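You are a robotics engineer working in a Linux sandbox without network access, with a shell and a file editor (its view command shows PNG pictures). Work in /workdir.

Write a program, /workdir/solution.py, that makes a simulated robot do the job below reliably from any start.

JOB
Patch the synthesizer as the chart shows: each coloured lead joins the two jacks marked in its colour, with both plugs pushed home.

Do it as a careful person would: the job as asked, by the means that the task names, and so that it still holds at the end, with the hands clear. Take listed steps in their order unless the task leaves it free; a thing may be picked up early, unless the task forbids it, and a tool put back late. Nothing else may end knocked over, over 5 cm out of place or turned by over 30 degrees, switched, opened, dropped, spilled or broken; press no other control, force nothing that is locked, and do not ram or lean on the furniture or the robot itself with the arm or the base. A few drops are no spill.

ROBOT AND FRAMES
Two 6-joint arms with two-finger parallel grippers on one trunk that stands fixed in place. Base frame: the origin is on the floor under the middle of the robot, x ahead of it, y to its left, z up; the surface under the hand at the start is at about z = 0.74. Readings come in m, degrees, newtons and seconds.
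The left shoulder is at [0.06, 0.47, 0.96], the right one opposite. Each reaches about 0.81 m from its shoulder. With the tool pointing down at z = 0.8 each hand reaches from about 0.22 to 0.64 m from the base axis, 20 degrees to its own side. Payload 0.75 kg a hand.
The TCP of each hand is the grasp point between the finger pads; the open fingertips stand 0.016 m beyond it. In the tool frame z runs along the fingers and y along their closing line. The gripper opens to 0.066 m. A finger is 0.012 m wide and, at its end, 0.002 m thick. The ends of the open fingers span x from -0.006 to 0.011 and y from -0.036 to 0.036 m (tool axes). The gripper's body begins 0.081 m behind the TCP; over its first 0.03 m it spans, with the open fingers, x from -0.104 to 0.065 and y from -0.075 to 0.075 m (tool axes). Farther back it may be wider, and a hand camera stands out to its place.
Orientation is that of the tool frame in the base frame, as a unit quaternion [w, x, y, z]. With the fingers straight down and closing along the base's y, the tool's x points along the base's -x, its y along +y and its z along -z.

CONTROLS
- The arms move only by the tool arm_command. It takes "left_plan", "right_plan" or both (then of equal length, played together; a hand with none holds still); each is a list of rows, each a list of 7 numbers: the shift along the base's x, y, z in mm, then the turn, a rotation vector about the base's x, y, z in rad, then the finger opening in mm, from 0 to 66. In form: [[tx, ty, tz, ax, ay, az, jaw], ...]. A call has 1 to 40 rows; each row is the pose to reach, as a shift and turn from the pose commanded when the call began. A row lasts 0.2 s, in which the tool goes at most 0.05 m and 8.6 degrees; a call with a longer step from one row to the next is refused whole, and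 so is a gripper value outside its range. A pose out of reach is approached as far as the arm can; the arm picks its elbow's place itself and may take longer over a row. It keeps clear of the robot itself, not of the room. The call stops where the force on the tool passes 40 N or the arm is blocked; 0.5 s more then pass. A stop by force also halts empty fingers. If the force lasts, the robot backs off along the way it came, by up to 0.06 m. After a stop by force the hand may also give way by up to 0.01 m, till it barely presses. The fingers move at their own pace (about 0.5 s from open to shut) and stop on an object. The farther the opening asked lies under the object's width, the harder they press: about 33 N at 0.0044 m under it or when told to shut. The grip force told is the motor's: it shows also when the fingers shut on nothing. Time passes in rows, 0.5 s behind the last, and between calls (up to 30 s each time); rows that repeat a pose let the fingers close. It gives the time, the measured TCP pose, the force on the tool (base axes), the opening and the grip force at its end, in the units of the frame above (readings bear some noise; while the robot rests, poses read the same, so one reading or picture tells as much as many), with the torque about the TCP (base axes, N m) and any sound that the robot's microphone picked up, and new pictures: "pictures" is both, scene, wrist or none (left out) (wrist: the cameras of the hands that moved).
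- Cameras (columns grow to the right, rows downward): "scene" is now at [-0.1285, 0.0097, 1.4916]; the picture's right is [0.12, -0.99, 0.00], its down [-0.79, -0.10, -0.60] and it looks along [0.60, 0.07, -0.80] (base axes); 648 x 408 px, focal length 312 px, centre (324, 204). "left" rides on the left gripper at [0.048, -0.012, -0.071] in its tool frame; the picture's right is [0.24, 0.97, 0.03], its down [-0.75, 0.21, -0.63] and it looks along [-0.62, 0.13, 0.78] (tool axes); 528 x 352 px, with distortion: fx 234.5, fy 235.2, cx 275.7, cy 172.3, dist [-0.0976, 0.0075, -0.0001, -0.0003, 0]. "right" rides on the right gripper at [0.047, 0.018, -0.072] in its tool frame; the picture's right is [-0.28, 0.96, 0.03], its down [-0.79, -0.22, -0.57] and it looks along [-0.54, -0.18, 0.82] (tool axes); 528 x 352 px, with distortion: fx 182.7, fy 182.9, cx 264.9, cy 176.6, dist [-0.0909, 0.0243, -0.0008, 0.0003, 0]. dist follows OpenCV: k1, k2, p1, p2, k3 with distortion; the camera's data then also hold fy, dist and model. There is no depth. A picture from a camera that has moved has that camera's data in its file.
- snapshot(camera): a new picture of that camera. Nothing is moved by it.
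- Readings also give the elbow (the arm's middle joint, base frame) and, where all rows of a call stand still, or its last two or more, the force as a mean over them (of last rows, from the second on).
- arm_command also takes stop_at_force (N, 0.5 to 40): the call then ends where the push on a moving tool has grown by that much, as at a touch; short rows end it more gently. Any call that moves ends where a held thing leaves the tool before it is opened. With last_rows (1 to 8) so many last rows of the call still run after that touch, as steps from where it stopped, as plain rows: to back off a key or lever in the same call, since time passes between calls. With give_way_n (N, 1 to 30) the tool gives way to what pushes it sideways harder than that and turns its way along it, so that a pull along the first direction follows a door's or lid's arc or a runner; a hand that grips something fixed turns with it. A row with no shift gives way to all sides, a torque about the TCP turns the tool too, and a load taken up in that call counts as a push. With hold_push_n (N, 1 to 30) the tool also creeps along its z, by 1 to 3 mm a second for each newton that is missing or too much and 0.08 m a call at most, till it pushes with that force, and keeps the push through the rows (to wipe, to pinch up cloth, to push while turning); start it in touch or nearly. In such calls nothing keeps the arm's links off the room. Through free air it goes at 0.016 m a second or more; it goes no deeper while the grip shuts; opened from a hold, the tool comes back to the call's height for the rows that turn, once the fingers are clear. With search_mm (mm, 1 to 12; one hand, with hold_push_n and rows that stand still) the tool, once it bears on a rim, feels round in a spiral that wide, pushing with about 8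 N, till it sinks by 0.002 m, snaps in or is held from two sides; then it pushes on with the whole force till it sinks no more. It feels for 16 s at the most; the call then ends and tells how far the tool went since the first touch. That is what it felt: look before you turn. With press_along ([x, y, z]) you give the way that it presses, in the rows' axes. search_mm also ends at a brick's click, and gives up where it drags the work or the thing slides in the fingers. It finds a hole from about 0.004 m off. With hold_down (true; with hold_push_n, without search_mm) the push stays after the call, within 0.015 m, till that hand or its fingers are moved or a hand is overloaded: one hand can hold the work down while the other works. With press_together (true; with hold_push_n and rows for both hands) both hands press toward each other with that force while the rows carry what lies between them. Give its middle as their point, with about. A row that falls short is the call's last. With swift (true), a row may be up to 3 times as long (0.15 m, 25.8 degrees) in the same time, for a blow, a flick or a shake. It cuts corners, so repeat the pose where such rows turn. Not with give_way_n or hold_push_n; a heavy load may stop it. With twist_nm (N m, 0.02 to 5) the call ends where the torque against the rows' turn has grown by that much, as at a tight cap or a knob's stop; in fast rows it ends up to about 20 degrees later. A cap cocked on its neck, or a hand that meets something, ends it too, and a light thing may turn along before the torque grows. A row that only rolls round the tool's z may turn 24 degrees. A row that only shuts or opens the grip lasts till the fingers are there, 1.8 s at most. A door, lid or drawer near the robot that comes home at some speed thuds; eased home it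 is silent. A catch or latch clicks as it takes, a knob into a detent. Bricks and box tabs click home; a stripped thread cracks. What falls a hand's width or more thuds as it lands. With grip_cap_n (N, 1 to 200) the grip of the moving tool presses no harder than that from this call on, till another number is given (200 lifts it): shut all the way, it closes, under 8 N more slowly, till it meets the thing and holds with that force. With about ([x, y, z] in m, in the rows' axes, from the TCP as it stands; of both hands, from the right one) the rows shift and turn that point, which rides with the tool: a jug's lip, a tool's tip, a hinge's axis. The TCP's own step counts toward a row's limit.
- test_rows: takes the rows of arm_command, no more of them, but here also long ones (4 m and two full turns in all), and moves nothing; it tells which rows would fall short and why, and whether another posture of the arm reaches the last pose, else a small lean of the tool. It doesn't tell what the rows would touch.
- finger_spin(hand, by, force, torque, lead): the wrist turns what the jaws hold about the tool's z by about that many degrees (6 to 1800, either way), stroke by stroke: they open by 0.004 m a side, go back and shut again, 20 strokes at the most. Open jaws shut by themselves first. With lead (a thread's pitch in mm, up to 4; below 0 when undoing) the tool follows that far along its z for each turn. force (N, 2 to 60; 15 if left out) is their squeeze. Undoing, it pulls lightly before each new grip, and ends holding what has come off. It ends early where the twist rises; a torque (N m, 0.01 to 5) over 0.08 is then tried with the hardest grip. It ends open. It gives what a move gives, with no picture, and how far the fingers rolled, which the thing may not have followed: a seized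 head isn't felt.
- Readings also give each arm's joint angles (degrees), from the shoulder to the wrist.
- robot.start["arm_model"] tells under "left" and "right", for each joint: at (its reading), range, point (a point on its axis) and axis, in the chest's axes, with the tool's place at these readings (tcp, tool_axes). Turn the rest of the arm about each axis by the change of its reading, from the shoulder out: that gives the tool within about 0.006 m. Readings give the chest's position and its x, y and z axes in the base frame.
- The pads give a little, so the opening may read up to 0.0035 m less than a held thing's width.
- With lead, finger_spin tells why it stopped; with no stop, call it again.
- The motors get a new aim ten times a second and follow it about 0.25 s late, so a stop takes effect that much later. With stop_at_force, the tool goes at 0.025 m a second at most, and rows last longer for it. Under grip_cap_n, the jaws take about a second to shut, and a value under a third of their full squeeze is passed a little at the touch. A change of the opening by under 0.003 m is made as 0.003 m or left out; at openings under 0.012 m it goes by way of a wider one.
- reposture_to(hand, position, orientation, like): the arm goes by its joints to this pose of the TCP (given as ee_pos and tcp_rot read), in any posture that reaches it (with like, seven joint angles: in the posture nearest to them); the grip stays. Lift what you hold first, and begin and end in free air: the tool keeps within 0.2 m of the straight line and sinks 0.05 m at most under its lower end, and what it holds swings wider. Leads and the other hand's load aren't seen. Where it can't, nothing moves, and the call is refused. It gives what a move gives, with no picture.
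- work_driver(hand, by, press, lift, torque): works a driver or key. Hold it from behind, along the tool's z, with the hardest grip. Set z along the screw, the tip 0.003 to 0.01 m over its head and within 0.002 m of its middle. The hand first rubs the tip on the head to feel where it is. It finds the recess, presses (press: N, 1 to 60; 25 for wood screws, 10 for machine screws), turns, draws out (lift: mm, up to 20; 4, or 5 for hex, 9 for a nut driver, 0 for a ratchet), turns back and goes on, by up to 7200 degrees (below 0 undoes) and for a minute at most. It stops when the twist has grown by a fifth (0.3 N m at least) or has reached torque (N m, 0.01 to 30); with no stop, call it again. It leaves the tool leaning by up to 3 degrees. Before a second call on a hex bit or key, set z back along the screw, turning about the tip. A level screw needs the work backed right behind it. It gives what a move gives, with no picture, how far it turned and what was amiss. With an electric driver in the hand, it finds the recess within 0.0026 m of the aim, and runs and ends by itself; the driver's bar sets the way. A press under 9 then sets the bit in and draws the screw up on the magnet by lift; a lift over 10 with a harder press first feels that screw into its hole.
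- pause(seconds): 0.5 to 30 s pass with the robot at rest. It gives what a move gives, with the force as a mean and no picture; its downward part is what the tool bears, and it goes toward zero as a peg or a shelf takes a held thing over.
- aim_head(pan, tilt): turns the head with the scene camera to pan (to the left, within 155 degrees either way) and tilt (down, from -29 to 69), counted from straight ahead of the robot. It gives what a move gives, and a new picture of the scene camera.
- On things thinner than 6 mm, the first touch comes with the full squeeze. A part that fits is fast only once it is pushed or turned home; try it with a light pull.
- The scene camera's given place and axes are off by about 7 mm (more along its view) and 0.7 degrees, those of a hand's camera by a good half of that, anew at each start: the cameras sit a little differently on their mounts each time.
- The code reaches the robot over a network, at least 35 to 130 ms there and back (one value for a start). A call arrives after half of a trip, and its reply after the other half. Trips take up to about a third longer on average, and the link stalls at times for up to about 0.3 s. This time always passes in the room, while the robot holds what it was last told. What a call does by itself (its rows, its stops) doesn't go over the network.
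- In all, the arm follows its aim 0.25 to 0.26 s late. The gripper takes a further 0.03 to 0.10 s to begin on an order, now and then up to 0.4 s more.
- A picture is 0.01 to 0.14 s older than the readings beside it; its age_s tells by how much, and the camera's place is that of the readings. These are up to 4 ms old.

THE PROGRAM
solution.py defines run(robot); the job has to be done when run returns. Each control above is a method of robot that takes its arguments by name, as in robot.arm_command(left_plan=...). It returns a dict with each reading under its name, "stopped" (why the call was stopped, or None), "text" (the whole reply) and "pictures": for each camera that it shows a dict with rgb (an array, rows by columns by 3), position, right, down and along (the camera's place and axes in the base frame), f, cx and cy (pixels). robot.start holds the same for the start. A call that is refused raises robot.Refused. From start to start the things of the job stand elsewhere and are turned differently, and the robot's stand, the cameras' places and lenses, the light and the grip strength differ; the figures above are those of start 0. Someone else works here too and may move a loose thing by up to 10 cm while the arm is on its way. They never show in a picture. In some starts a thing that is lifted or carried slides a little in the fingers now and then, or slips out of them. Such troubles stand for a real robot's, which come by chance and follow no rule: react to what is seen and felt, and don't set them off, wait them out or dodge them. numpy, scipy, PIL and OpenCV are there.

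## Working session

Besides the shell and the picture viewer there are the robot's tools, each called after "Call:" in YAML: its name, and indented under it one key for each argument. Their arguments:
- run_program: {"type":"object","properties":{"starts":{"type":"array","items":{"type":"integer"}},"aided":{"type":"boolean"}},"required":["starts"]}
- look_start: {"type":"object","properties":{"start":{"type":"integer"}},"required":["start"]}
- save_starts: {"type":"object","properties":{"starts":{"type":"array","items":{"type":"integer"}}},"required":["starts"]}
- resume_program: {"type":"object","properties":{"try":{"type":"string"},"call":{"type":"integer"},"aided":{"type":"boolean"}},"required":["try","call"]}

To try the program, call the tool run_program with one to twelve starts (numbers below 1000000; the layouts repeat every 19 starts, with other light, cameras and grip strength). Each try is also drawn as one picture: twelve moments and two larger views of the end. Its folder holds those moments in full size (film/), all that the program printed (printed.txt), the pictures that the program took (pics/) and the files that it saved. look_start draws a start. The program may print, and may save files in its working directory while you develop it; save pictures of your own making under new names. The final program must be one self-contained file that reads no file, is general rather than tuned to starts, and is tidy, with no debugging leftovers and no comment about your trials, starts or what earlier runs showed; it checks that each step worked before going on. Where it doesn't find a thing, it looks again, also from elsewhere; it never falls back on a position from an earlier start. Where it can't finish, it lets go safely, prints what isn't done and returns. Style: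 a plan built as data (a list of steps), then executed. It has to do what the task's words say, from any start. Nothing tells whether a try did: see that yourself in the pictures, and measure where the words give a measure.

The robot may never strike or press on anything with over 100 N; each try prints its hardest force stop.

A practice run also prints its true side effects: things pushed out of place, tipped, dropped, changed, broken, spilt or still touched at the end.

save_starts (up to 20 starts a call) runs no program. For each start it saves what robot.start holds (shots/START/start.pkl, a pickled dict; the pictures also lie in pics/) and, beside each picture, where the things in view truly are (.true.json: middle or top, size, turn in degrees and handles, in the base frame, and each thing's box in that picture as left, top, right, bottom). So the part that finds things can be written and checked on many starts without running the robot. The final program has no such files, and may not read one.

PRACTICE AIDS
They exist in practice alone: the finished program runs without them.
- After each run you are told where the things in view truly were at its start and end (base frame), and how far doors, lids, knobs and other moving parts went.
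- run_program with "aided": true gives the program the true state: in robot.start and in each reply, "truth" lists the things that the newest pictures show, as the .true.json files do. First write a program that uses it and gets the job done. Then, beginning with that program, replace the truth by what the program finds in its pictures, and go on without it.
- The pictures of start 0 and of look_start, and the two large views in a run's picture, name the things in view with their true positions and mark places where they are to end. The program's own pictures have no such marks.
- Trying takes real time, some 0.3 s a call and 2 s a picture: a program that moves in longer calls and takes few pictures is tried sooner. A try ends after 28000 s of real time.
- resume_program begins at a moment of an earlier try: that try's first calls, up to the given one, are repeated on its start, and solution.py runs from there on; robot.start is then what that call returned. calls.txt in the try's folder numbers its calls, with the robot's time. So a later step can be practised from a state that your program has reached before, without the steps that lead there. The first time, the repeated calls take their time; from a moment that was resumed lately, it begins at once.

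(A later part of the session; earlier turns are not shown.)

View /workdir/v/a.png

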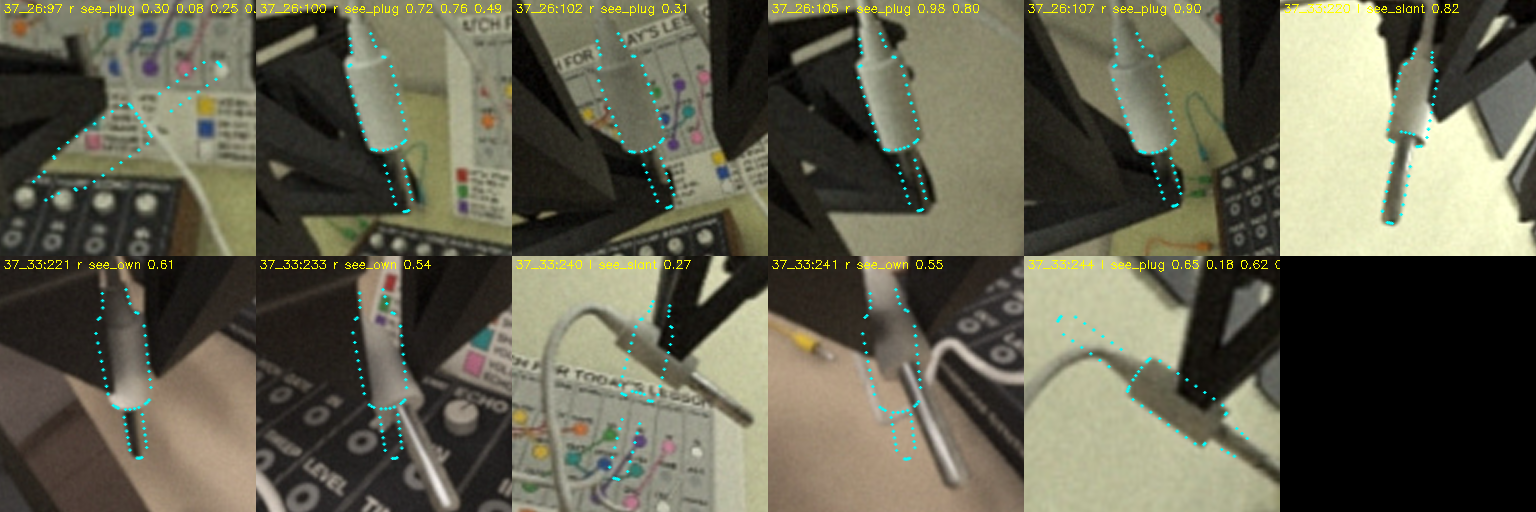

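```bash
cd /workdir && ls && wc -l src/*.py && cat src/kin.py src/cam.py
```

```text
build.py
cg.py
chr.py
cn.py
crop.py
dev.py
e1.py
e2.py
ed.py
exp
ho.py
ins.py
km.py
lk.py
m2.py
mock.py
mont.py
o.sh
oc.py
op.py
op2.py
p1.py
pics
pr.py
r1.py
r2.py
r3.py
r4.py
r5.py
r6.py
r7.py
r9.py
rf.py
rod.py
runs
sc.py
seg.sh
shots
sm.py
sn.py
solution.py
src
src_029
src_034
src_036
src_036b
src_old
start0
t.py
t1.py
t2.py
t3.py
tc.py
tw.py
v
vw.py
w1.py
w2.py
w3.py
w4.py
wb.py
wh.py
wk.py
wt.py
wv.py
zj.py
   186 src/arm.py
   113 src/calib.py
    61 src/cam.py
    72 src/chart.py
    57 src/colour.py
   274 src/hand.py
   196 src/kin.py
   144 src/panel.py
   231 src/pick.py
   122 src/plan.py
   213 src/plug.py
   266 src/room.py
   236 src/seat.py
  2171 total
"""Patch the synthesizer as its chart shows, with one hand that plugs in and one that hands it the plugs."""
from collections import Counter, namedtuple

import cv2
import numpy as np
from scipy.ndimage import maximum_filter
from scipy.optimize import linear_sum_assignment
from scipy.spatial.transform import Rotation

# ---------------------------------------------------------------------------------------------- geometry

UP = np.array([0.0, 0.0, 1.0])
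LEVEL = np.array([1.0, 1.0, 0.0])
X, Y, Z = 0, 1, 2
DICE = np.random.default_rng(0)


class Trouble(Exception):
    """A step did not work."""


def length(v):
    return np.linalg.norm(v, axis=-1)


def unit(v):
    return np.asarray(v, float) / (length(v)[..., None] + 1e-12)


def dot(a, b):
    return np.sum(a * b, axis=-1)


def vector(x, y, z):
    return np.stack(np.broadcast_arrays(x, y, z), -1).astype(float)


def heading(angle):
    return vector(np.cos(angle), np.sin(angle), 0)


def bearing(v):
    return np.arctan2(v[..., 1], v[..., 0])


def wrap(angle):
    return (angle + np.pi) % (2 * np.pi) - np.pi


def turn(spin):
    return Rotation.from_rotvec(spin).as_matrix()


def rotvec(matrix):
    return Rotation.from_matrix(matrix).as_rotvec()


def about(axis, angle):
    out, i, j = np.zeros(np.shape(angle) + (3, 3)), (axis + 1) % 3, (axis + 2) % 3
    out[..., axis, axis] = 1
    out[..., i, i] = out[..., j, j] = np.cos(angle)
    out[..., j, i], out[..., i, j] = np.sin(angle), -np.sin(angle)
    return out


def pose(rotation=np.eye(3), position=np.zeros(3)):
    out = np.zeros(np.broadcast_shapes(np.shape(rotation)[:-2], np.shape(position)[:-1]) + (4, 4))
    out[..., :3, :3], out[..., :3, 3], out[..., 3, 3] = rotation, position, 1
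    return out


def inverse(t):
    return np.linalg.inv(t)


def apply(t, points):
    turned = np.asarray(points, float) @ np.swapaxes(t[..., :3, :3], -1, -2)
    return turned + (t[..., :3, 3] if np.ndim(points) == 1 else t[..., None, :3, 3])


def shifted(t, shift):
    return pose(t[..., :3, :3], t[..., :3, 3] + shift)


def nudged(t, change):
    """A pose turned about its own origin by change[:3] and shifted by change[3:6], in the base's axes."""
    return pose(turn(change[..., :3]) @ t[:3, :3], t[:3, 3] + change[..., 3:6])


def frame(z, x):
    z = unit(z)
    x = unit(x - dot(x, z)[..., None] * z)
    return np.stack(np.broadcast_arrays(x, np.cross(z, x), z), -1)


def leaning(azimuth, tilt):
    """Tool axes with the fingers `tilt` off straight down toward `azimuth`, camera underneath."""
    return about(Z, azimuth) @ about(Y, np.pi - tilt)


def sheet(xs, ys, z=0.0):
    return vector(xs[:, None], ys[None, :], z)


def box_gap(points, low, high):
    """Distance from points to a box; negative inside it."""
    out = np.maximum(np.subtract(low, points), np.subtract(points, high))
    return length(np.maximum(out, 0)) + np.minimum(out.max(axis=-1), 0)


def excess(value, limit, scale):
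    """A cost that is nothing up to `limit` and 1 at `scale` beyond it."""
    return (np.maximum(value - limit, 0) / scale) ** 2


def minimise(cost, centres, spread, count=600, rounds=8):
    """The values near one of the centres that cost least, and their cost; `cost` takes many rows at once."""
    centres, spread = np.atleast_2d(centres), np.asarray(spread, float)
    trials = np.vstack([centres, centres[np.arange(count) % len(centres)] + DICE.normal(size=(count, len(spread))) * spread])
    for shrink in np.geomspace(0.6, 0.05, rounds):
        best = trials[np.argsort(cost(trials))[:10]]
        steps = DICE.normal(size=(150, len(spread))) * (DICE.random((150, len(spread))) < 0.6)
        trials = np.vstack([best, np.repeat(best, 15, axis=0) + steps * spread * shrink])
    costs = cost(trials)
    return trials[np.argmin(costs)], float(costs.min())


class Kinematics:
    """One arm as waist, shoulder, elbow and a z-y-z wrist; angles in radians, one set or many."""
    USED = [0, 1, 3, 4, 5, 6]

    def __init__(self, model, chest):
        point = apply(chest, np.array(model["point"])[self.USED])
        flip = np.sign(model["axis"][0][2])
        self.sign = np.array([flip, 1, 1, flip, 1, flip])
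        self.range = np.sort(np.radians(model["range"])[self.USED] * self.sign[:, None])
        q = self.read(model["at"])
        self.shoulder = point[1]
        self.upper = (about(Z, q[0]) @ about(Y, q[1])).T @ (point[2] - point[1]) * [1, 0, 1]
        self.fore = length(point[4] - point[2])
        self.hand = length(apply(chest, model["tcp"]) - point[4])

    def read(self, degrees):
        return np.radians(degrees)[self.USED] * self.sign

    def chain(self, q):
        r = about(Z, q[..., 0]) @ about(Y, q[..., 1])
        elbow = self.shoulder + r @ self.upper
        r = r @ about(Y, q[..., 2])
        wrist = elbow + r[..., 2] * self.fore
        r = r @ about(Z, q[..., 3]) @ about(Y, q[..., 4]) @ about(Z, q[..., 5])
        return elbow, wrist, pose(r, wrist + r[..., 2] * self.hand)

    def forward(self, q):
        return self.chain(q)[2]

    def solve(self, tool):
        """Joint angles, elbow up, for tool poses; beyond the arm's reach the elbow's angle leaves its range."""
        d = tool[..., :3, 3] - tool[..., :3, 2] * self.hand - self.shoulder
        a, b = length(self.upper), self.fore
        c = np.clip(length(d), abs(a - b) + 1e-3, a + b - 1e-6)
        crook = np.arctan2(self.upper[0], self.upper[2])
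        lift = np.arctan2(length(d[..., :2]), d[..., 2]) - np.arccos((a * a + c * c - b * b) / (2 * a * c)) - crook
        elbow = np.pi - np.arccos((a * a + b * b - c * c) / (2 * a * b)) + crook - 3 * (length(d) - c)
        r = about(Y, -lift - elbow) @ about(Z, -bearing(d)) @ tool[..., :3, :3]
        return np.stack([bearing(d), lift, elbow, bearing(r[..., 2]), np.arccos(np.clip(r[..., 2, 2], -1, 1)),
                         np.arctan2(r[..., 2, 1], -r[..., 2, 0])], -1)

    def leeway(self, q):
        """How far each joint is from its ends, a stretched elbow and a straight wrist; negative if too near."""
        low = np.maximum(self.range[:, 0] + 0.15, [-9, -9, 0.5, -9, 0.22, -9])
        return np.minimum(q - low, self.range[:, 1] - 0.15 - q)

    def strain(self, q):
        leeway = self.leeway(q)
        return np.sum(excess(-leeway, -0.3, 0.25) + excess(-leeway, -0.08, 0.015), axis=-1)

    def axes(self, q):
        elbow, wrist, tool = self.chain(q)
        waist = about(Z, q[0])
        forearm = waist @ about(Y, q[1] + q[2]) @ about(Z, q[3])
        return (np.array([UP, waist[:, 1], waist[:, 1], forearm[:, 2], forearm[:, 1], tool[:3, 2]]),
                np.array([self.shoulder, self.shoulder, elbow, wrist, wrist, wrist]))

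    def torques(self, q, point, force):
        axes, pivots = self.axes(q)
        return dot(axes, np.cross(point - pivots, force))

    def weight(self, q):
        """Rough torques (N m) of the arm's own weight."""
        elbow, wrist, tool = self.chain(q)
        out = np.zeros(6)
        for newtons, point, joints in ((7.8, 0.3 * self.shoulder + 0.7 * elbow, 2), (7.2, 0.37 * elbow + 0.63 * wrist, 3),
                                       (6.5, apply(tool, [-0.01, 0, -0.1]), 6)):
            out[:joints] += self.torques(q, point, -UP * newtons)[:joints]
        return out


class View:
    """A picture with its lens and its camera's pose."""

    def __init__(self, picture, place=None):
        self.picture, self.rgb = picture, picture["rgb"]
        self.f = np.array([picture["f"], picture.get("fy", picture["f"])], float)
        self.centre = np.array([picture["cx"], picture["cy"]], float) - 0.5
        self.dist = np.array(picture.get("dist", np.zeros(5)), float)
        self.told = pose(frame(picture["along"], np.array(picture["right"])), picture["position"])
        self.place = self.told if place is None else place

    def at(self, place):
        return View(self.picture, place)

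    @property
    def eye(self):
        return self.place[:3, 3]

    def bend(self, x, y):
        k1, k2, p1, p2, k3 = self.dist
        r2 = np.minimum(x * x + y * y, 3.0)
        gain = 1 + r2 * (k1 + r2 * (k2 + r2 * k3))
        return gain, 2 * p1 * x * y + p2 * (r2 + 2 * x * x), p1 * (r2 + 2 * y * y) + 2 * p2 * x * y

    def depth(self, points):
        return (np.asarray(points) - self.eye) @ self.place[:3, 2]

    def project(self, points):
        p = (np.asarray(points, float) - self.eye) @ self.place[:3, :3]
        z = np.maximum(p[..., 2], 1e-4)
        x, y = np.clip(p[..., 0] / z, -20, 20), np.clip(p[..., 1] / z, -20, 20)
        gain, dx, dy = self.bend(x, y)
        return np.stack([x * gain + dx, y * gain + dy], -1) * self.f + self.centre

    def rays(self, pixels):
        n = (np.asarray(pixels, float) - self.centre) / self.f
        x, y = n[..., 0], n[..., 1]
        for _ in range(12):
            gain, dx, dy = self.bend(x, y)
            x, y = (n[..., 0] - dx) / gain, (n[..., 1] - dy) / gain
        return unit(np.stack([x, y, np.ones_like(x)], -1)) @ self.place[:3, :3].T

    def on_plane(self, pixels, point, normal=UP):
        rays = self.rays(pixels)
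        return self.eye + rays * (np.dot(point - self.eye, normal) / (rays @ normal))[..., None]

    def inside(self, pixels, margin=2):
        h, w = self.rgb.shape[:2]
        return np.all((pixels > margin) & (pixels < np.array([w, h]) - 1 - margin), axis=-1)


def sample(image, pixels, outside=0):
    """Bilinear values of an image at an array of (column, row) places."""
    flat = np.asarray(pixels, np.float32).reshape(-1, 2)
    padded = np.concatenate([flat, np.zeros((-len(flat) % 256, 2), np.float32)]).reshape(-1, 256, 2)
    if not len(flat):
        return np.zeros(pixels.shape[:-1] + image.shape[2:], image.dtype)
    values = cv2.remap(image, padded, None, cv2.INTER_LINEAR, borderValue=(outside,) * 4)
    return values.reshape((-1,) + image.shape[2:])[:len(flat)].reshape(pixels.shape[:-1] + image.shape[2:])
```

```bash
cd /workdir && cat src/arm.py src/room.py
```

```text
# ---------------------------------------------------------------------------------------------- the arms

STIFFNESS = np.array([45.0, 215.0, 220.0, 55.0, 88.0, 15.0])     # N m per rad that a joint lags its aim
STICTION = np.radians([0.31, 0.53, 0.39, 0.09, 0.07, 0.27])       # lag at which a joint begins to move
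SAG = np.array([0.0, 0.64, 0.62, 0.73, 0.78, 0.0])               # share of the arm's weight that makes it sag
WIDE = 66.0


class Arm:
    """One arm: where it truly is, what it holds, and the aims that bring its soft, sticky joints to a place."""

    def __init__(self, hand, start):
        self.hand, self.side = hand, 1 if hand == "left" else -1
        self.kin = Kinematics(start["arm_model"][hand], pose(np.array(start["chest axes"]).T, start["chest position"]))
        self.offset, self.way, self.lag_error = np.zeros(6), np.zeros(6), np.zeros((2, 6))
        self.jaw, self.tint = WIDE, Tint()
        self.hold, self.held = None, None    # the kind of hold on a plug, and that plug's pose in the tool's frame
        self.picture = start["pictures"][hand]
        self.update(start)
        self.told_mount = self.mount = inverse(self.kin.forward(self.reading)) @ View(self.picture).told
        self.guess_aim()

    def update(self, reply):
        joints = self.kin.read(reply[self.hand + "_joint angles"])
        tool = self.kin.forward(joints)
        axes, pivots = self.kin.axes(joints)
        slope = np.cross(axes, tool[:3, 3] - pivots).T
        self.reading = joints + np.linalg.pinv(slope, 0.05) @ (reply[self.hand + "_ee_pos"] - tool[:3, 3])
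        self.opening = reply[self.hand + "_opening"]

    def guess_aim(self):
        self.aim, self.aim_known = self.kin.forward(self.reading), False

    @property
    def q(self):
        return self.reading + self.offset

    @property
    def tool(self):
        return self.kin.forward(self.q)

    @property
    def view(self):
        return View(self.picture, self.tool @ self.mount)

    def grips(self, hold):
        """Whether the shut fingers stand as far apart as they do in this hold."""
        return max(hold.width - 0.0048, 0.0009) < self.opening < hold.width + 0.0025

    def lag(self, q, way):
        """How far the aim has to lie beyond q for joints that arrive there going this way (-1, 0, 1)."""
        learnt = (self.lag_error[0] * (1 - way) + self.lag_error[1] * (1 + way)) / 2
        return -SAG * self.kin.weight(q) / STIFFNESS + way * STICTION + learnt

    def straight(self, *tools):
        """Joint angles along straight lines through tool poses."""
        path = [self.q]
        for tool in tools:
            first = self.kin.forward(path[-1])
            change = np.r_[rotvec(tool[:3, :3] @ first[:3, :3].T), tool[:3, 3] - first[:3, 3]]
            count = 1 + int(max(length(change[:3]) / 0.1, length(change[3:]) / 0.015))
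            path.extend(self.kin.solve(nudged(first, np.outer(np.arange(1, count + 1) / count, change))))
        if self.kin.leeway(np.array(path[1:])).min() < -0.1 or np.abs(np.diff(path, axis=0)).max() > 1.0:
            raise Trouble("the %s arm cannot go straight there" % self.hand)
        return path[1:]

    def aims(self, path, loads):
        """The poses to command for joint angles and added joint torques."""
        aims, last = [], self.q
        for q, load in zip(path, loads):
            moving = np.abs(q - last) > 0.0012
            self.way = np.where(moving, np.sign(q - last), self.way if aims else 0.0)
            last = np.where(moving, q, last)
            aims.append(self.kin.forward(q - self.offset + self.lag(q, self.way) + load / STIFFNESS))
        return aims

    def row(self, aim):
        return np.r_[(aim[:3, 3] - self.aim[:3, 3]) * 1000, rotvec(aim[:3, :3] @ self.aim[:3, :3].T), self.jaw].tolist()

    def learn_lag(self, goal):
        """After a free move, take up what the joints that moved fell short by."""
        short = goal - self.q
        for joint in np.nonzero((self.way != 0) & (np.abs(short) < 0.025))[0]:
            self.lag_error[int(self.way[joint] > 0), joint] += 0.08 * short[joint]
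        self.lag_error = np.clip(self.lag_error, -0.015, 0.015)


class Rig:
    """Both arms and the head, with what is known of the room."""

    def __init__(self, robot):
        self.robot, self.reply = robot, robot.start
        self.arms = [Arm(hand, robot.start) for hand in ("left", "right")]
        self.head_picture, self.head_error, self.head_tint = robot.start["pictures"]["scene"], pose(), Tint()
        self.room, self.snapped = None, False
        self.retries = 0    # how often the action at hand has failed

    def call(self, control, **arguments):
        try:
            self.reply = getattr(self.robot, control)(**arguments)
        except self.robot.Refused as refusal:
            raise Trouble("%s was refused: %s" % (control, refusal))
        for arm in self.arms:
            arm.update(self.reply)
        self.snapped |= "snap" in str(self.reply.get("heard"))
        return self.reply

    def check_holds(self):
        for arm in self.arms:
            if arm.hold and not arm.grips(arm.hold):
                raise Trouble("the %s hand has lost its hold" % arm.hand)

    def other(self, arm):
        return self.arms[arm is self.arms[0]]

    @property
    def scene(self):
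        view = View(self.head_picture)
        return view.at(view.told @ self.head_error)

    def look_round(self):
        self.head_picture = self.robot.snapshot(camera="scene")["pictures"]["scene"]
        return self.scene

    def look(self, arm):
        arm.picture = self.robot.snapshot(camera=arm.hand)["pictures"][arm.hand]
        return arm.view

    def shot(self, arm, colour, part=WHOLE, favour=KNOWN):
        return Shot(self.look(arm), arm.tint, colour, self.room.size, part, favour)

    def fix_aim(self, arm):
        """In free air: give the arm an aim in absolute terms, so that it is known exactly."""
        if not arm.aim_known:
            aim = arm.kin.forward(arm.reading + arm.lag(arm.q, np.zeros(6)))
            self.call("reposture_to", hand=arm.hand, position=aim[:3, 3].tolist(),
                      orientation=np.roll(Rotation.from_matrix(aim[:3, :3]).as_quat(), 1).tolist(),
                      like=list(self.reply[arm.hand + "_joint angles"]))
            arm.aim, arm.aim_known = aim, True

    def command(self, aims):
        """Send one aim a row to each of the given arms."""
        plans = {arm.hand + "_plan": [arm.row(aim) for aim in aims[arm]] for arm in aims}
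        steps = np.diff(list(plans.values()), axis=1, prepend=0)
        reply = self.call("arm_command", swift=bool(np.any((length(steps[..., :3]) > 48) | (length(steps[..., 3:6]) > 0.145))), **plans)
        for arm in aims:
            arm.aim = aims[arm][-1]
            if reply["stopped"]:
                arm.guess_aim()
        if reply["stopped"]:
            raise Trouble("a move was stopped: %s" % reply["stopped"])

    def play(self, paths, loads=0.0):
        """Take arms through one set of joint angles a row."""
        count = max(len(path) for path in paths.values())
        for first in range(0, count, 40):
            part = slice(first, first + 40)
            self.command({arm: arm.aims(path[part], np.broadcast_to(loads, (count, 6))[part]) for arm, path in paths.items()})

    def move(self, paths, speed=0.2, free=True):
        """Take arms along equally many joint waypoints, easing in and out; `speed` is the top speed in m/s."""
        corners = np.array([np.vstack([arm.q, path]) for arm, path in paths.items()]).swapaxes(0, 1)
        dense = np.vstack([corners[:1]] + [np.linspace(a, b, 2 + int(np.abs(b - a).max() / 0.1))[1:]
                                           for a, b in zip(corners, corners[1:])]).swapaxes(0, 1)
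        steps = np.diff([arm.kin.forward(joints) for arm, joints in zip(paths, dense)], axis=1)
        spin = min(0.55, 0.15 + 4 * speed)
        clock = np.r_[0, np.cumsum(1e-6 + np.max([length(steps[..., :3, 3]) / speed,
                                                  length(length(steps[..., :3, :3])) / np.sqrt(2) / spin,
                                                  np.abs(np.diff(dense, axis=1)).max(axis=2) / (1.3 * spin)], axis=(0, 1)))]
        count = int(np.ceil(clock[-1] / 0.2)) + 2
        pace = np.minimum(1, np.minimum(np.arange(1, count + 1) / 2, np.arange(count, 0, -1) / 3 - 0.2))
        times = np.cumsum(pace) / pace.sum() * clock[-1]
        self.play({arm: np.column_stack([np.interp(times, clock, joint) for joint in joints.T])
                   for arm, joints in zip(paths, dense)})
        for arm, path in paths.items():
            if free and arm.aim_known:
                arm.learn_lag(path[-1])

    def go(self, arm, *tools, speed=0.06, free=True):
        self.move({arm: arm.straight(*tools)}, speed, free)

    def grip(self, arm, jaw):
        arm.jaw = float(jaw)
        self.command({arm: [arm.aim]})


# ---------------------------------------------------------------------------------------------- keeping clear

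def finger_balls():
    """Balls that fill a shut finger: x, y, z, radius."""
    balls = []
    for back in (0.001, 0.005, 0.011, 0.019, 0.03, 0.044, 0.06):
        radius = 0.001 + 0.125 * back
        for x in np.linspace(-0.002 - 0.535 * back + radius, 0.008 + 0.293 * back - radius, 3):
            balls.append((x, 0.25 * back, 0.016 - back, radius))
    return np.array(balls)


FINGER = finger_balls()
ROUGH_FINGER = np.array([(3, 2, 8, 8), (0, 7, -12, 16), (-4, 14, -45, 28)]) / 1000
HAND = np.array([(49, 0, -72, 22), (30, 0, -95, 20), (-45, 0, -108, 24), (-82, 0, -107, 29), (0, 0, -135, 35),
                 (0, 0, -170, 32)] + [(0, y, -100, 27) for y in (-54, -18, 18, 54)]) / 1000
CROSSBAR = -0.115 * UP
PLUG_BALLS = np.array([(0, 0, -19, 6.6), (0, 0, -6, 6.6), (0, 0, 11, 3), (0, 0, 25, 3)]) / 1000
PLATFORM_EDGE, PLATFORM_TOP, WALLS = 0.20, 0.835, 0.66
CABLE_BEND, ARCH_HEIGHT = 0.022, 0.065
LEGS = (0.131, 0.161)    # free cable between a hand that holds its middle and the first plug, and the second


def arm_balls(arm, q, jaw, rough):
    """Centres, radii and wished clearances of balls that fill an arm from the elbow on; if rough, with its plug."""
    elbow, wrist, tool = arm.kin.chain(q)
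    finger, hand = (ROUGH_FINGER if rough else FINGER) + [0, jaw / 2000, 0, 0], HAND.copy()
    hand[:2, 1] = arm.mount[1, 3]
    local = np.vstack([finger, finger * [1, -1, 1, 1], hand])
    if rough and arm.hold:
        local = np.vstack([local, np.column_stack([apply(arm.held, PLUG_BALLS[:, :3]), PLUG_BALLS[:, 3]])])
    forearm = wrist[:, None] + np.linspace(0, 0.8, 5)[:, None] * (elbow - wrist)[:, None]
    wished = np.clip(0.0025 - 0.11 * local[:, 2], 0.001, 0.015)
    return np.hstack([apply(tool, local[:, :3]), forearm]), np.r_[local[:, 3], [0.038] * 5], np.r_[wished, [0.015] * 5]


def hanging(plug, size):
    """Points along a lead that hangs from a plug; the last two are the other plug's front face and tip."""
    tail = -plug[..., :3, 2]
    along = np.r_[0.02, 0.045, 0.07, 0.1, 0.14, 0.18, 0.22, 0.26, CABLE_LENGTH + np.cumsum([0, TAIL_LENGTH, PIN_LENGTH]) * size]
    first = np.arccos(np.clip(-tail[..., 2:], -1, 1))
    angle = 4 * np.arctan(np.tan(first / 4) * np.exp(-along / CABLE_BEND))
    out = 2 * CABLE_BEND * (np.sin(first / 2) - np.sin(angle / 2))
    drop = along - 2 * CABLE_BEND * (np.cos(angle / 2) - np.cos(first / 2))
    return (apply(plug, -UP * TAIL_LENGTH * size)[..., None, :]
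            + out[..., None] * unit(tail * LEVEL)[..., None, :] - drop[..., None] * UP)


def slack(first, last, cable=CABLE_LENGTH):
    """How much of a length of cable is to spare between two poses that it leaves against their z."""
    chord = last[..., :3, 3] - first[..., :3, 3]
    bends = sum(1 - np.sqrt(0.501 - 0.5 * dot(unit(chord), axis)) for axis in (first[..., :3, 2], -last[..., :3, 2]))
    return cable - length(chord) - 2 * CABLE_BEND * bends


def spanning(*tails):
    """Points between which the cable runs from one plug's tail to the other's: taut, and sagging."""
    share = np.linspace(0.1, 0.9, 7)[:, None]
    first, last = (apply(tail, -UP * CABLE_BEND)[..., None, :] for tail in tails)
    taut = first + share * (last - first)
    return np.hstack([taut, taut - UP * share * (1 - share) * np.sqrt(np.maximum(slack(*tails), 0))[:, None, None]])


def least_share(points, radii, wished, others, other_radii, other_wished):
    """The least clearance between two sets of balls, as a share of the wished one."""
    squares = dot(points, points)[..., None] + dot(others, others)[:, None] - 2 * points @ others.swapaxes(1, 2)
    return ((np.sqrt(np.abs(squares)) - np.add.outer(radii, other_radii)) / np.add.outer(wished, other_wished)).min(axis=(1, 2))


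def nearness(share):
    """The cost of a clearance that is this share of the wished one."""
    return 4 * np.clip(1 - share, 0, 1) ** 2 + 25 * np.log1p(np.maximum(0.3 - share, 0))


class Room:
    """The synthesizer with the plugs in it, the chart and the table."""

    def __init__(self, panel, size):
        self.panel, self.size = panel, size
        self.chart, self.chart_size = None, 1.0
        self.lead = None          # the colour at hand
        self.seated = {}          # jack: colour
        self.loose = set()        # jacks whose plugs did not snap home
        self.tries = Counter()    # jack: failed tries

    @property
    def ends(self):
        """The jacks that hold the lead at hand."""
        return [jack for jack, colour in self.seated.items() if colour == self.lead]

    @property
    def anchor(self):
        """The jack that holds one end of the lead at hand, while its other end is still out."""
        return self.ends[0] if len(self.ends) == 1 else None

    @property
    def table(self):
        return self.panel[2, 3] - CASE_HEIGHT * self.size

    @property
    def jacks(self):
        return apply(self.panel, JACKS * self.size)

    def home(self, jack, forward=0.0):
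        """The pose of a plug that is pushed home."""
        return pose(leaning(forward, 0), self.jacks[jack])

    def tail(self, plug):
        return plug @ pose(position=-UP * TAIL_LENGTH * self.size)

    def from_plugs(self, points):
        """Level distance from points to the nearest seated plug."""
        if not self.seated:
            return np.ones(points.shape[:-1])
        places, points = self.jacks[list(self.seated), :2], points[..., :2]
        return np.sqrt(np.abs(dot(points, points) + (dot(places, places) - 2 * points @ places.T).min(axis=-1)))

    def chart_gap(self, points):
        return box_gap(apply(inverse(self.chart), points) / self.chart_size, [0, -CHART_SIDE, -0.1], [CHART_HEIGHT, CHART_SIDE, 0])

    def gap(self, points):
        """Distance from points to the nearest hard thing but the table."""
        local = apply(inverse(self.panel), points) / self.size
        case = box_gap(local, [CASE_FRONT, -CASE_SIDE, -1], [CASE_BACK, CASE_SIDE, 0])
        knobs = box_gap(local, KNOBS[-1] - [0.01, 0.01, 1], KNOBS[0] + [0.01, 0.01, 0.02])
        plugs = box_gap(np.stack([self.from_plugs(points) / self.size, local[..., 2]], -1), -1, [BODY_RADIUS, 0.03])
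        chart, platform = self.chart_gap(points), box_gap(points[..., ::2], -1, [PLATFORM_EDGE, PLATFORM_TOP])
        return np.min([self.size * np.min([case, knobs, plugs], axis=0), chart, platform, WALLS - np.abs(points[..., 1])], axis=0)

    def arch_gap(self, points):
        """Distance from points to the space that the cables of the seated plugs may fill."""
        return np.maximum(self.from_plugs(points) - 0.04, points[..., 2] - self.panel[2, 3] - ARCH_HEIGHT * self.size)

    def shows_table(self, eye, points, panel_too):
        """Which points on the table are not hidden from an eye by the chart (or the synthesizer)."""
        def crossing(plane, size):
            start, ends = apply(inverse(plane), eye), apply(inverse(plane), points)
            return (start + (ends - start) * start[2] / (start[2] - ends[..., 2:]))[..., :2] / size

        clear = box_gap(crossing(self.chart, self.chart_size), [0, -CHART_SIDE], [CHART_HEIGHT, CHART_SIDE]) > 0.003
        case = box_gap(crossing(self.panel, self.size), [CASE_FRONT - 0.03, -CASE_SIDE], [CASE_BACK, CASE_SIDE]) < 0
        return clear & ~(case & panel_too)


def arm_crowding(room, arm, q, jaw, wary=0.0):
    """How near rows of joint angles bring an arm to its limits and to things; `wary` (m) wishes more room."""
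    points, radii, wished = arm_balls(arm, q, jaw, wary)
    gaps = np.minimum(room.gap(points), points[..., 2] - room.table) - radii
    bulk = slice(0 if wary else 2 * len(FINGER), None)
    return (arm.kin.strain(q) + nearness((gaps / (wished + wary)).min(axis=1))
            + excess((radii[bulk] - room.arch_gap(points[:, bulk])).max(axis=1), -wary / 2, 0.025))


def crowding(rig, postures, jaws=None, wary=0.0, fixed=None):
    """The same for postures {arm: joint angles}, with the lead and with the other arm, which stays (or is at `fixed`)."""
    room, cost, shapes, tools = rig.room, 0.0, {}, {}
    for arm in rig.arms:
        q = np.atleast_2d(postures.get(arm, arm.q if fixed is None else fixed))
        jaw = (jaws or {}).get(arm, max(arm.jaw, arm.opening * 1000))
        points, radii, wished = arm_balls(arm, q, jaw, wary)
        shapes[arm], tools[arm] = (points, radii, wished + 0.001 + wary / 2), arm.kin.forward(q)
        if arm in postures:
            cost = cost + arm_crowding(room, arm, q, jaw, wary)
    if np.min(length(shapes[rig.arms[0]][0][:, 0] - shapes[rig.arms[1]][0][:, 0])) < 0.45:
        cost = cost + nearness(least_share(*shapes[rig.arms[0]], *shapes[rig.arms[1]]))
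    plugs = {arm: tools[arm] @ arm.held for arm in rig.arms if arm.hold}
    middles = [plugs.pop(arm) for arm in rig.arms if arm.hold is BY_CABLE]
    tails = [room.tail(plug) for plug in [*map(room.home, room.ends), *plugs.values()]][:2]
    for middle in middles:
        legs = zip(tails, (middle @ pose(about(X, np.pi)), middle), LEGS)
        return cost + sum(excess(-slack(*leg), -0.02, 0.008) for leg in legs)
    if len(tails) > 1:
        cable = spanning(*tails)
        snag = sum(excess(-length(cable - apply(tools[arm], arm.mount[:3, 3])[:, None]).min(axis=1), -0.075, 0.015) for arm in rig.arms)
        return cost + 6 * np.log1p(snag / 6) + excess(-slack(*tails), -0.025, 0.015)
    for arm, plug in plugs.items():
        lead = hanging(plug, room.size)
        lead[..., 2] = np.maximum(lead[..., 2], room.table)
        gaps, cable = np.minimum(room.gap(lead), room.arch_gap(lead)).min(axis=1), lead[:, :None if wary else -3]
        cost = cost + (arm in postures) * np.log1p(excess(-gaps, -0.02 - wary / 2, 0.012))
        cost = cost + 0.3 * nearness(least_share(cable, [CABLE_RADIUS], [0.008], *shapes[rig.other(arm)]))
    return cost


def travel(rig, goals, speed=0.2):
    """Take arms to joint angles {arm: angles} together, on a curve that keeps clear of things."""
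    arms, share = list(goals), np.linspace(0, 1, 19)[1:, None]
    bows = np.hstack([3 * share * (1 - share) ** 2, 3 * share ** 2 * (1 - share)])

    def curves(values):
        bulges = values.reshape(-1, len(arms), 2, 6)
        return {arm: arm.q + share * (goals[arm] - arm.q) + bows @ bulges[:, i] for i, arm in enumerate(arms)}

    def along(values, wary=0.02):
        return crowding(rig, {arm: q.reshape(-1, 6) for arm, q in curves(values).items()}, wary=wary).reshape(len(values), -1)

    values = np.zeros(12 * len(arms))
    costs = along(values[None])[0]
    if np.any(costs > 1 + np.maximum(costs[0] * (1 - 4 * share[:, 0] ** 2), costs[-1] * (1 - 4 * (1 - share[:, 0]) ** 2))):
        for spread in (0.3, 0.6, 1.0):
            values = minimise(lambda v: along(v).mean(axis=1) + 0.075 / spread * dot(v, v), values, [spread] * len(values), 150, 7)[0]
            if along(values[None], 0.0).max() < 20 + max(crowding(rig, {arm: arm.q for arm in arms}), crowding(rig, goals)):
                break
        else:
            raise Trouble("there is no clear way for the %s arm" % arms[0].hand)
    rig.move({arm: q[0] for arm, q in curves(values[None]).items()}, speed)
    rig.check_holds()


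def feasible(rig, cost, centres, spread, count=600, rounds=8):
    """The values that cost least; after a failure, others that cost little more."""
    whim, phases = 0.4 * min(rig.retries, 3), DICE.uniform(0, 2 * np.pi, len(spread))
    values, least = minimise(lambda v: cost(v) + whim * np.cos(v / spread + phases).sum(axis=1), centres, spread, count, rounds)
    if least > 60:
        raise Trouble("no posture of the arms was found")
    return values


def nearby(rig, arm, tool, play):
    """Joint angles for a tool pose, or for one about `play` (m) from it that is easier to reach."""
    spread = np.repeat([12 * play, play], 3)

    def cost(v):
        q = arm.kin.solve(nudged(tool, v))
        return arm_crowding(rig.room, arm, q, arm.jaw) + 4 * length(v / spread) ** 2 + length(q - arm.q) ** 2

    return arm.kin.solve(nudged(tool, minimise(cost, np.zeros(6), spread, 200, 6)[0]))


def shed_cable(rig, arm):
    """Tip a hand about the place where a cable pulls on it, so that the cable slides off."""
    tool = arm.tool
    force, moment = (np.array(rig.reply[arm.hand + name]) @ tool[:3, :3] for name in ("_force", "_moment"))
    outward = unit(np.cross(UP, moment - np.cross(CROSSBAR, force)))
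    hook = apply(tool, CROSSBAR + 0.06 * outward)

    def postures(v):
        return arm.kin.solve(pose(turn(v[..., :3]), hook + v[..., 3:] - UP * 0.01) @ shifted(tool, -hook))

    def cost(v):
        return (crowding(rig, {arm: postures(v)}, wary=0.01) + arm.kin.strain(postures(v / 2)) + (length(v[:, 3:]) / 0.01) ** 2
                + 40 * (1 + (turn(v[:, :3]) @ tool[:3, :3] @ outward)[:, 2]) ** 2 + length(postures(v) - arm.q) ** 2)

    values = minimise(cost, np.zeros(6), [0.5, 0.5, 0.2, 0.01, 0.01, 0.01])[0]
    rig.move({arm: postures(np.outer([0, 0.25, 0.5, 0.75, 1], values))}, 0.08, free=False)


def withdraw(rig, arm, steps):
    """Raise a hand step by step, feeling whether a cable has hooked on it."""
    free = 0
    for _ in range(4 * steps):
        goal = nearby(rig, arm, shifted(arm.tool, 0.028 * unit(UP - arm.tool[:3, 2] * LEVEL * 0.8)), 0.003)
        rig.move({arm: [goal]}, 0.08, free=False)
        free += 1
        if (arm.kin.forward(goal) - arm.tool)[2, 3] > 0.008 and rig.reply[arm.hand + "_force"][2] < -6:
            shed_cable(rig, arm)
            free = 0
        elif free == steps:
            return
    raise Trouble("a cable holds the %s hand back" % arm.hand)


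def parked(arm):
    return arm.kin.solve(pose(leaning(-0.2 * arm.side, 0.35), [0.37, 0.42 * arm.side, 1.12]))
```

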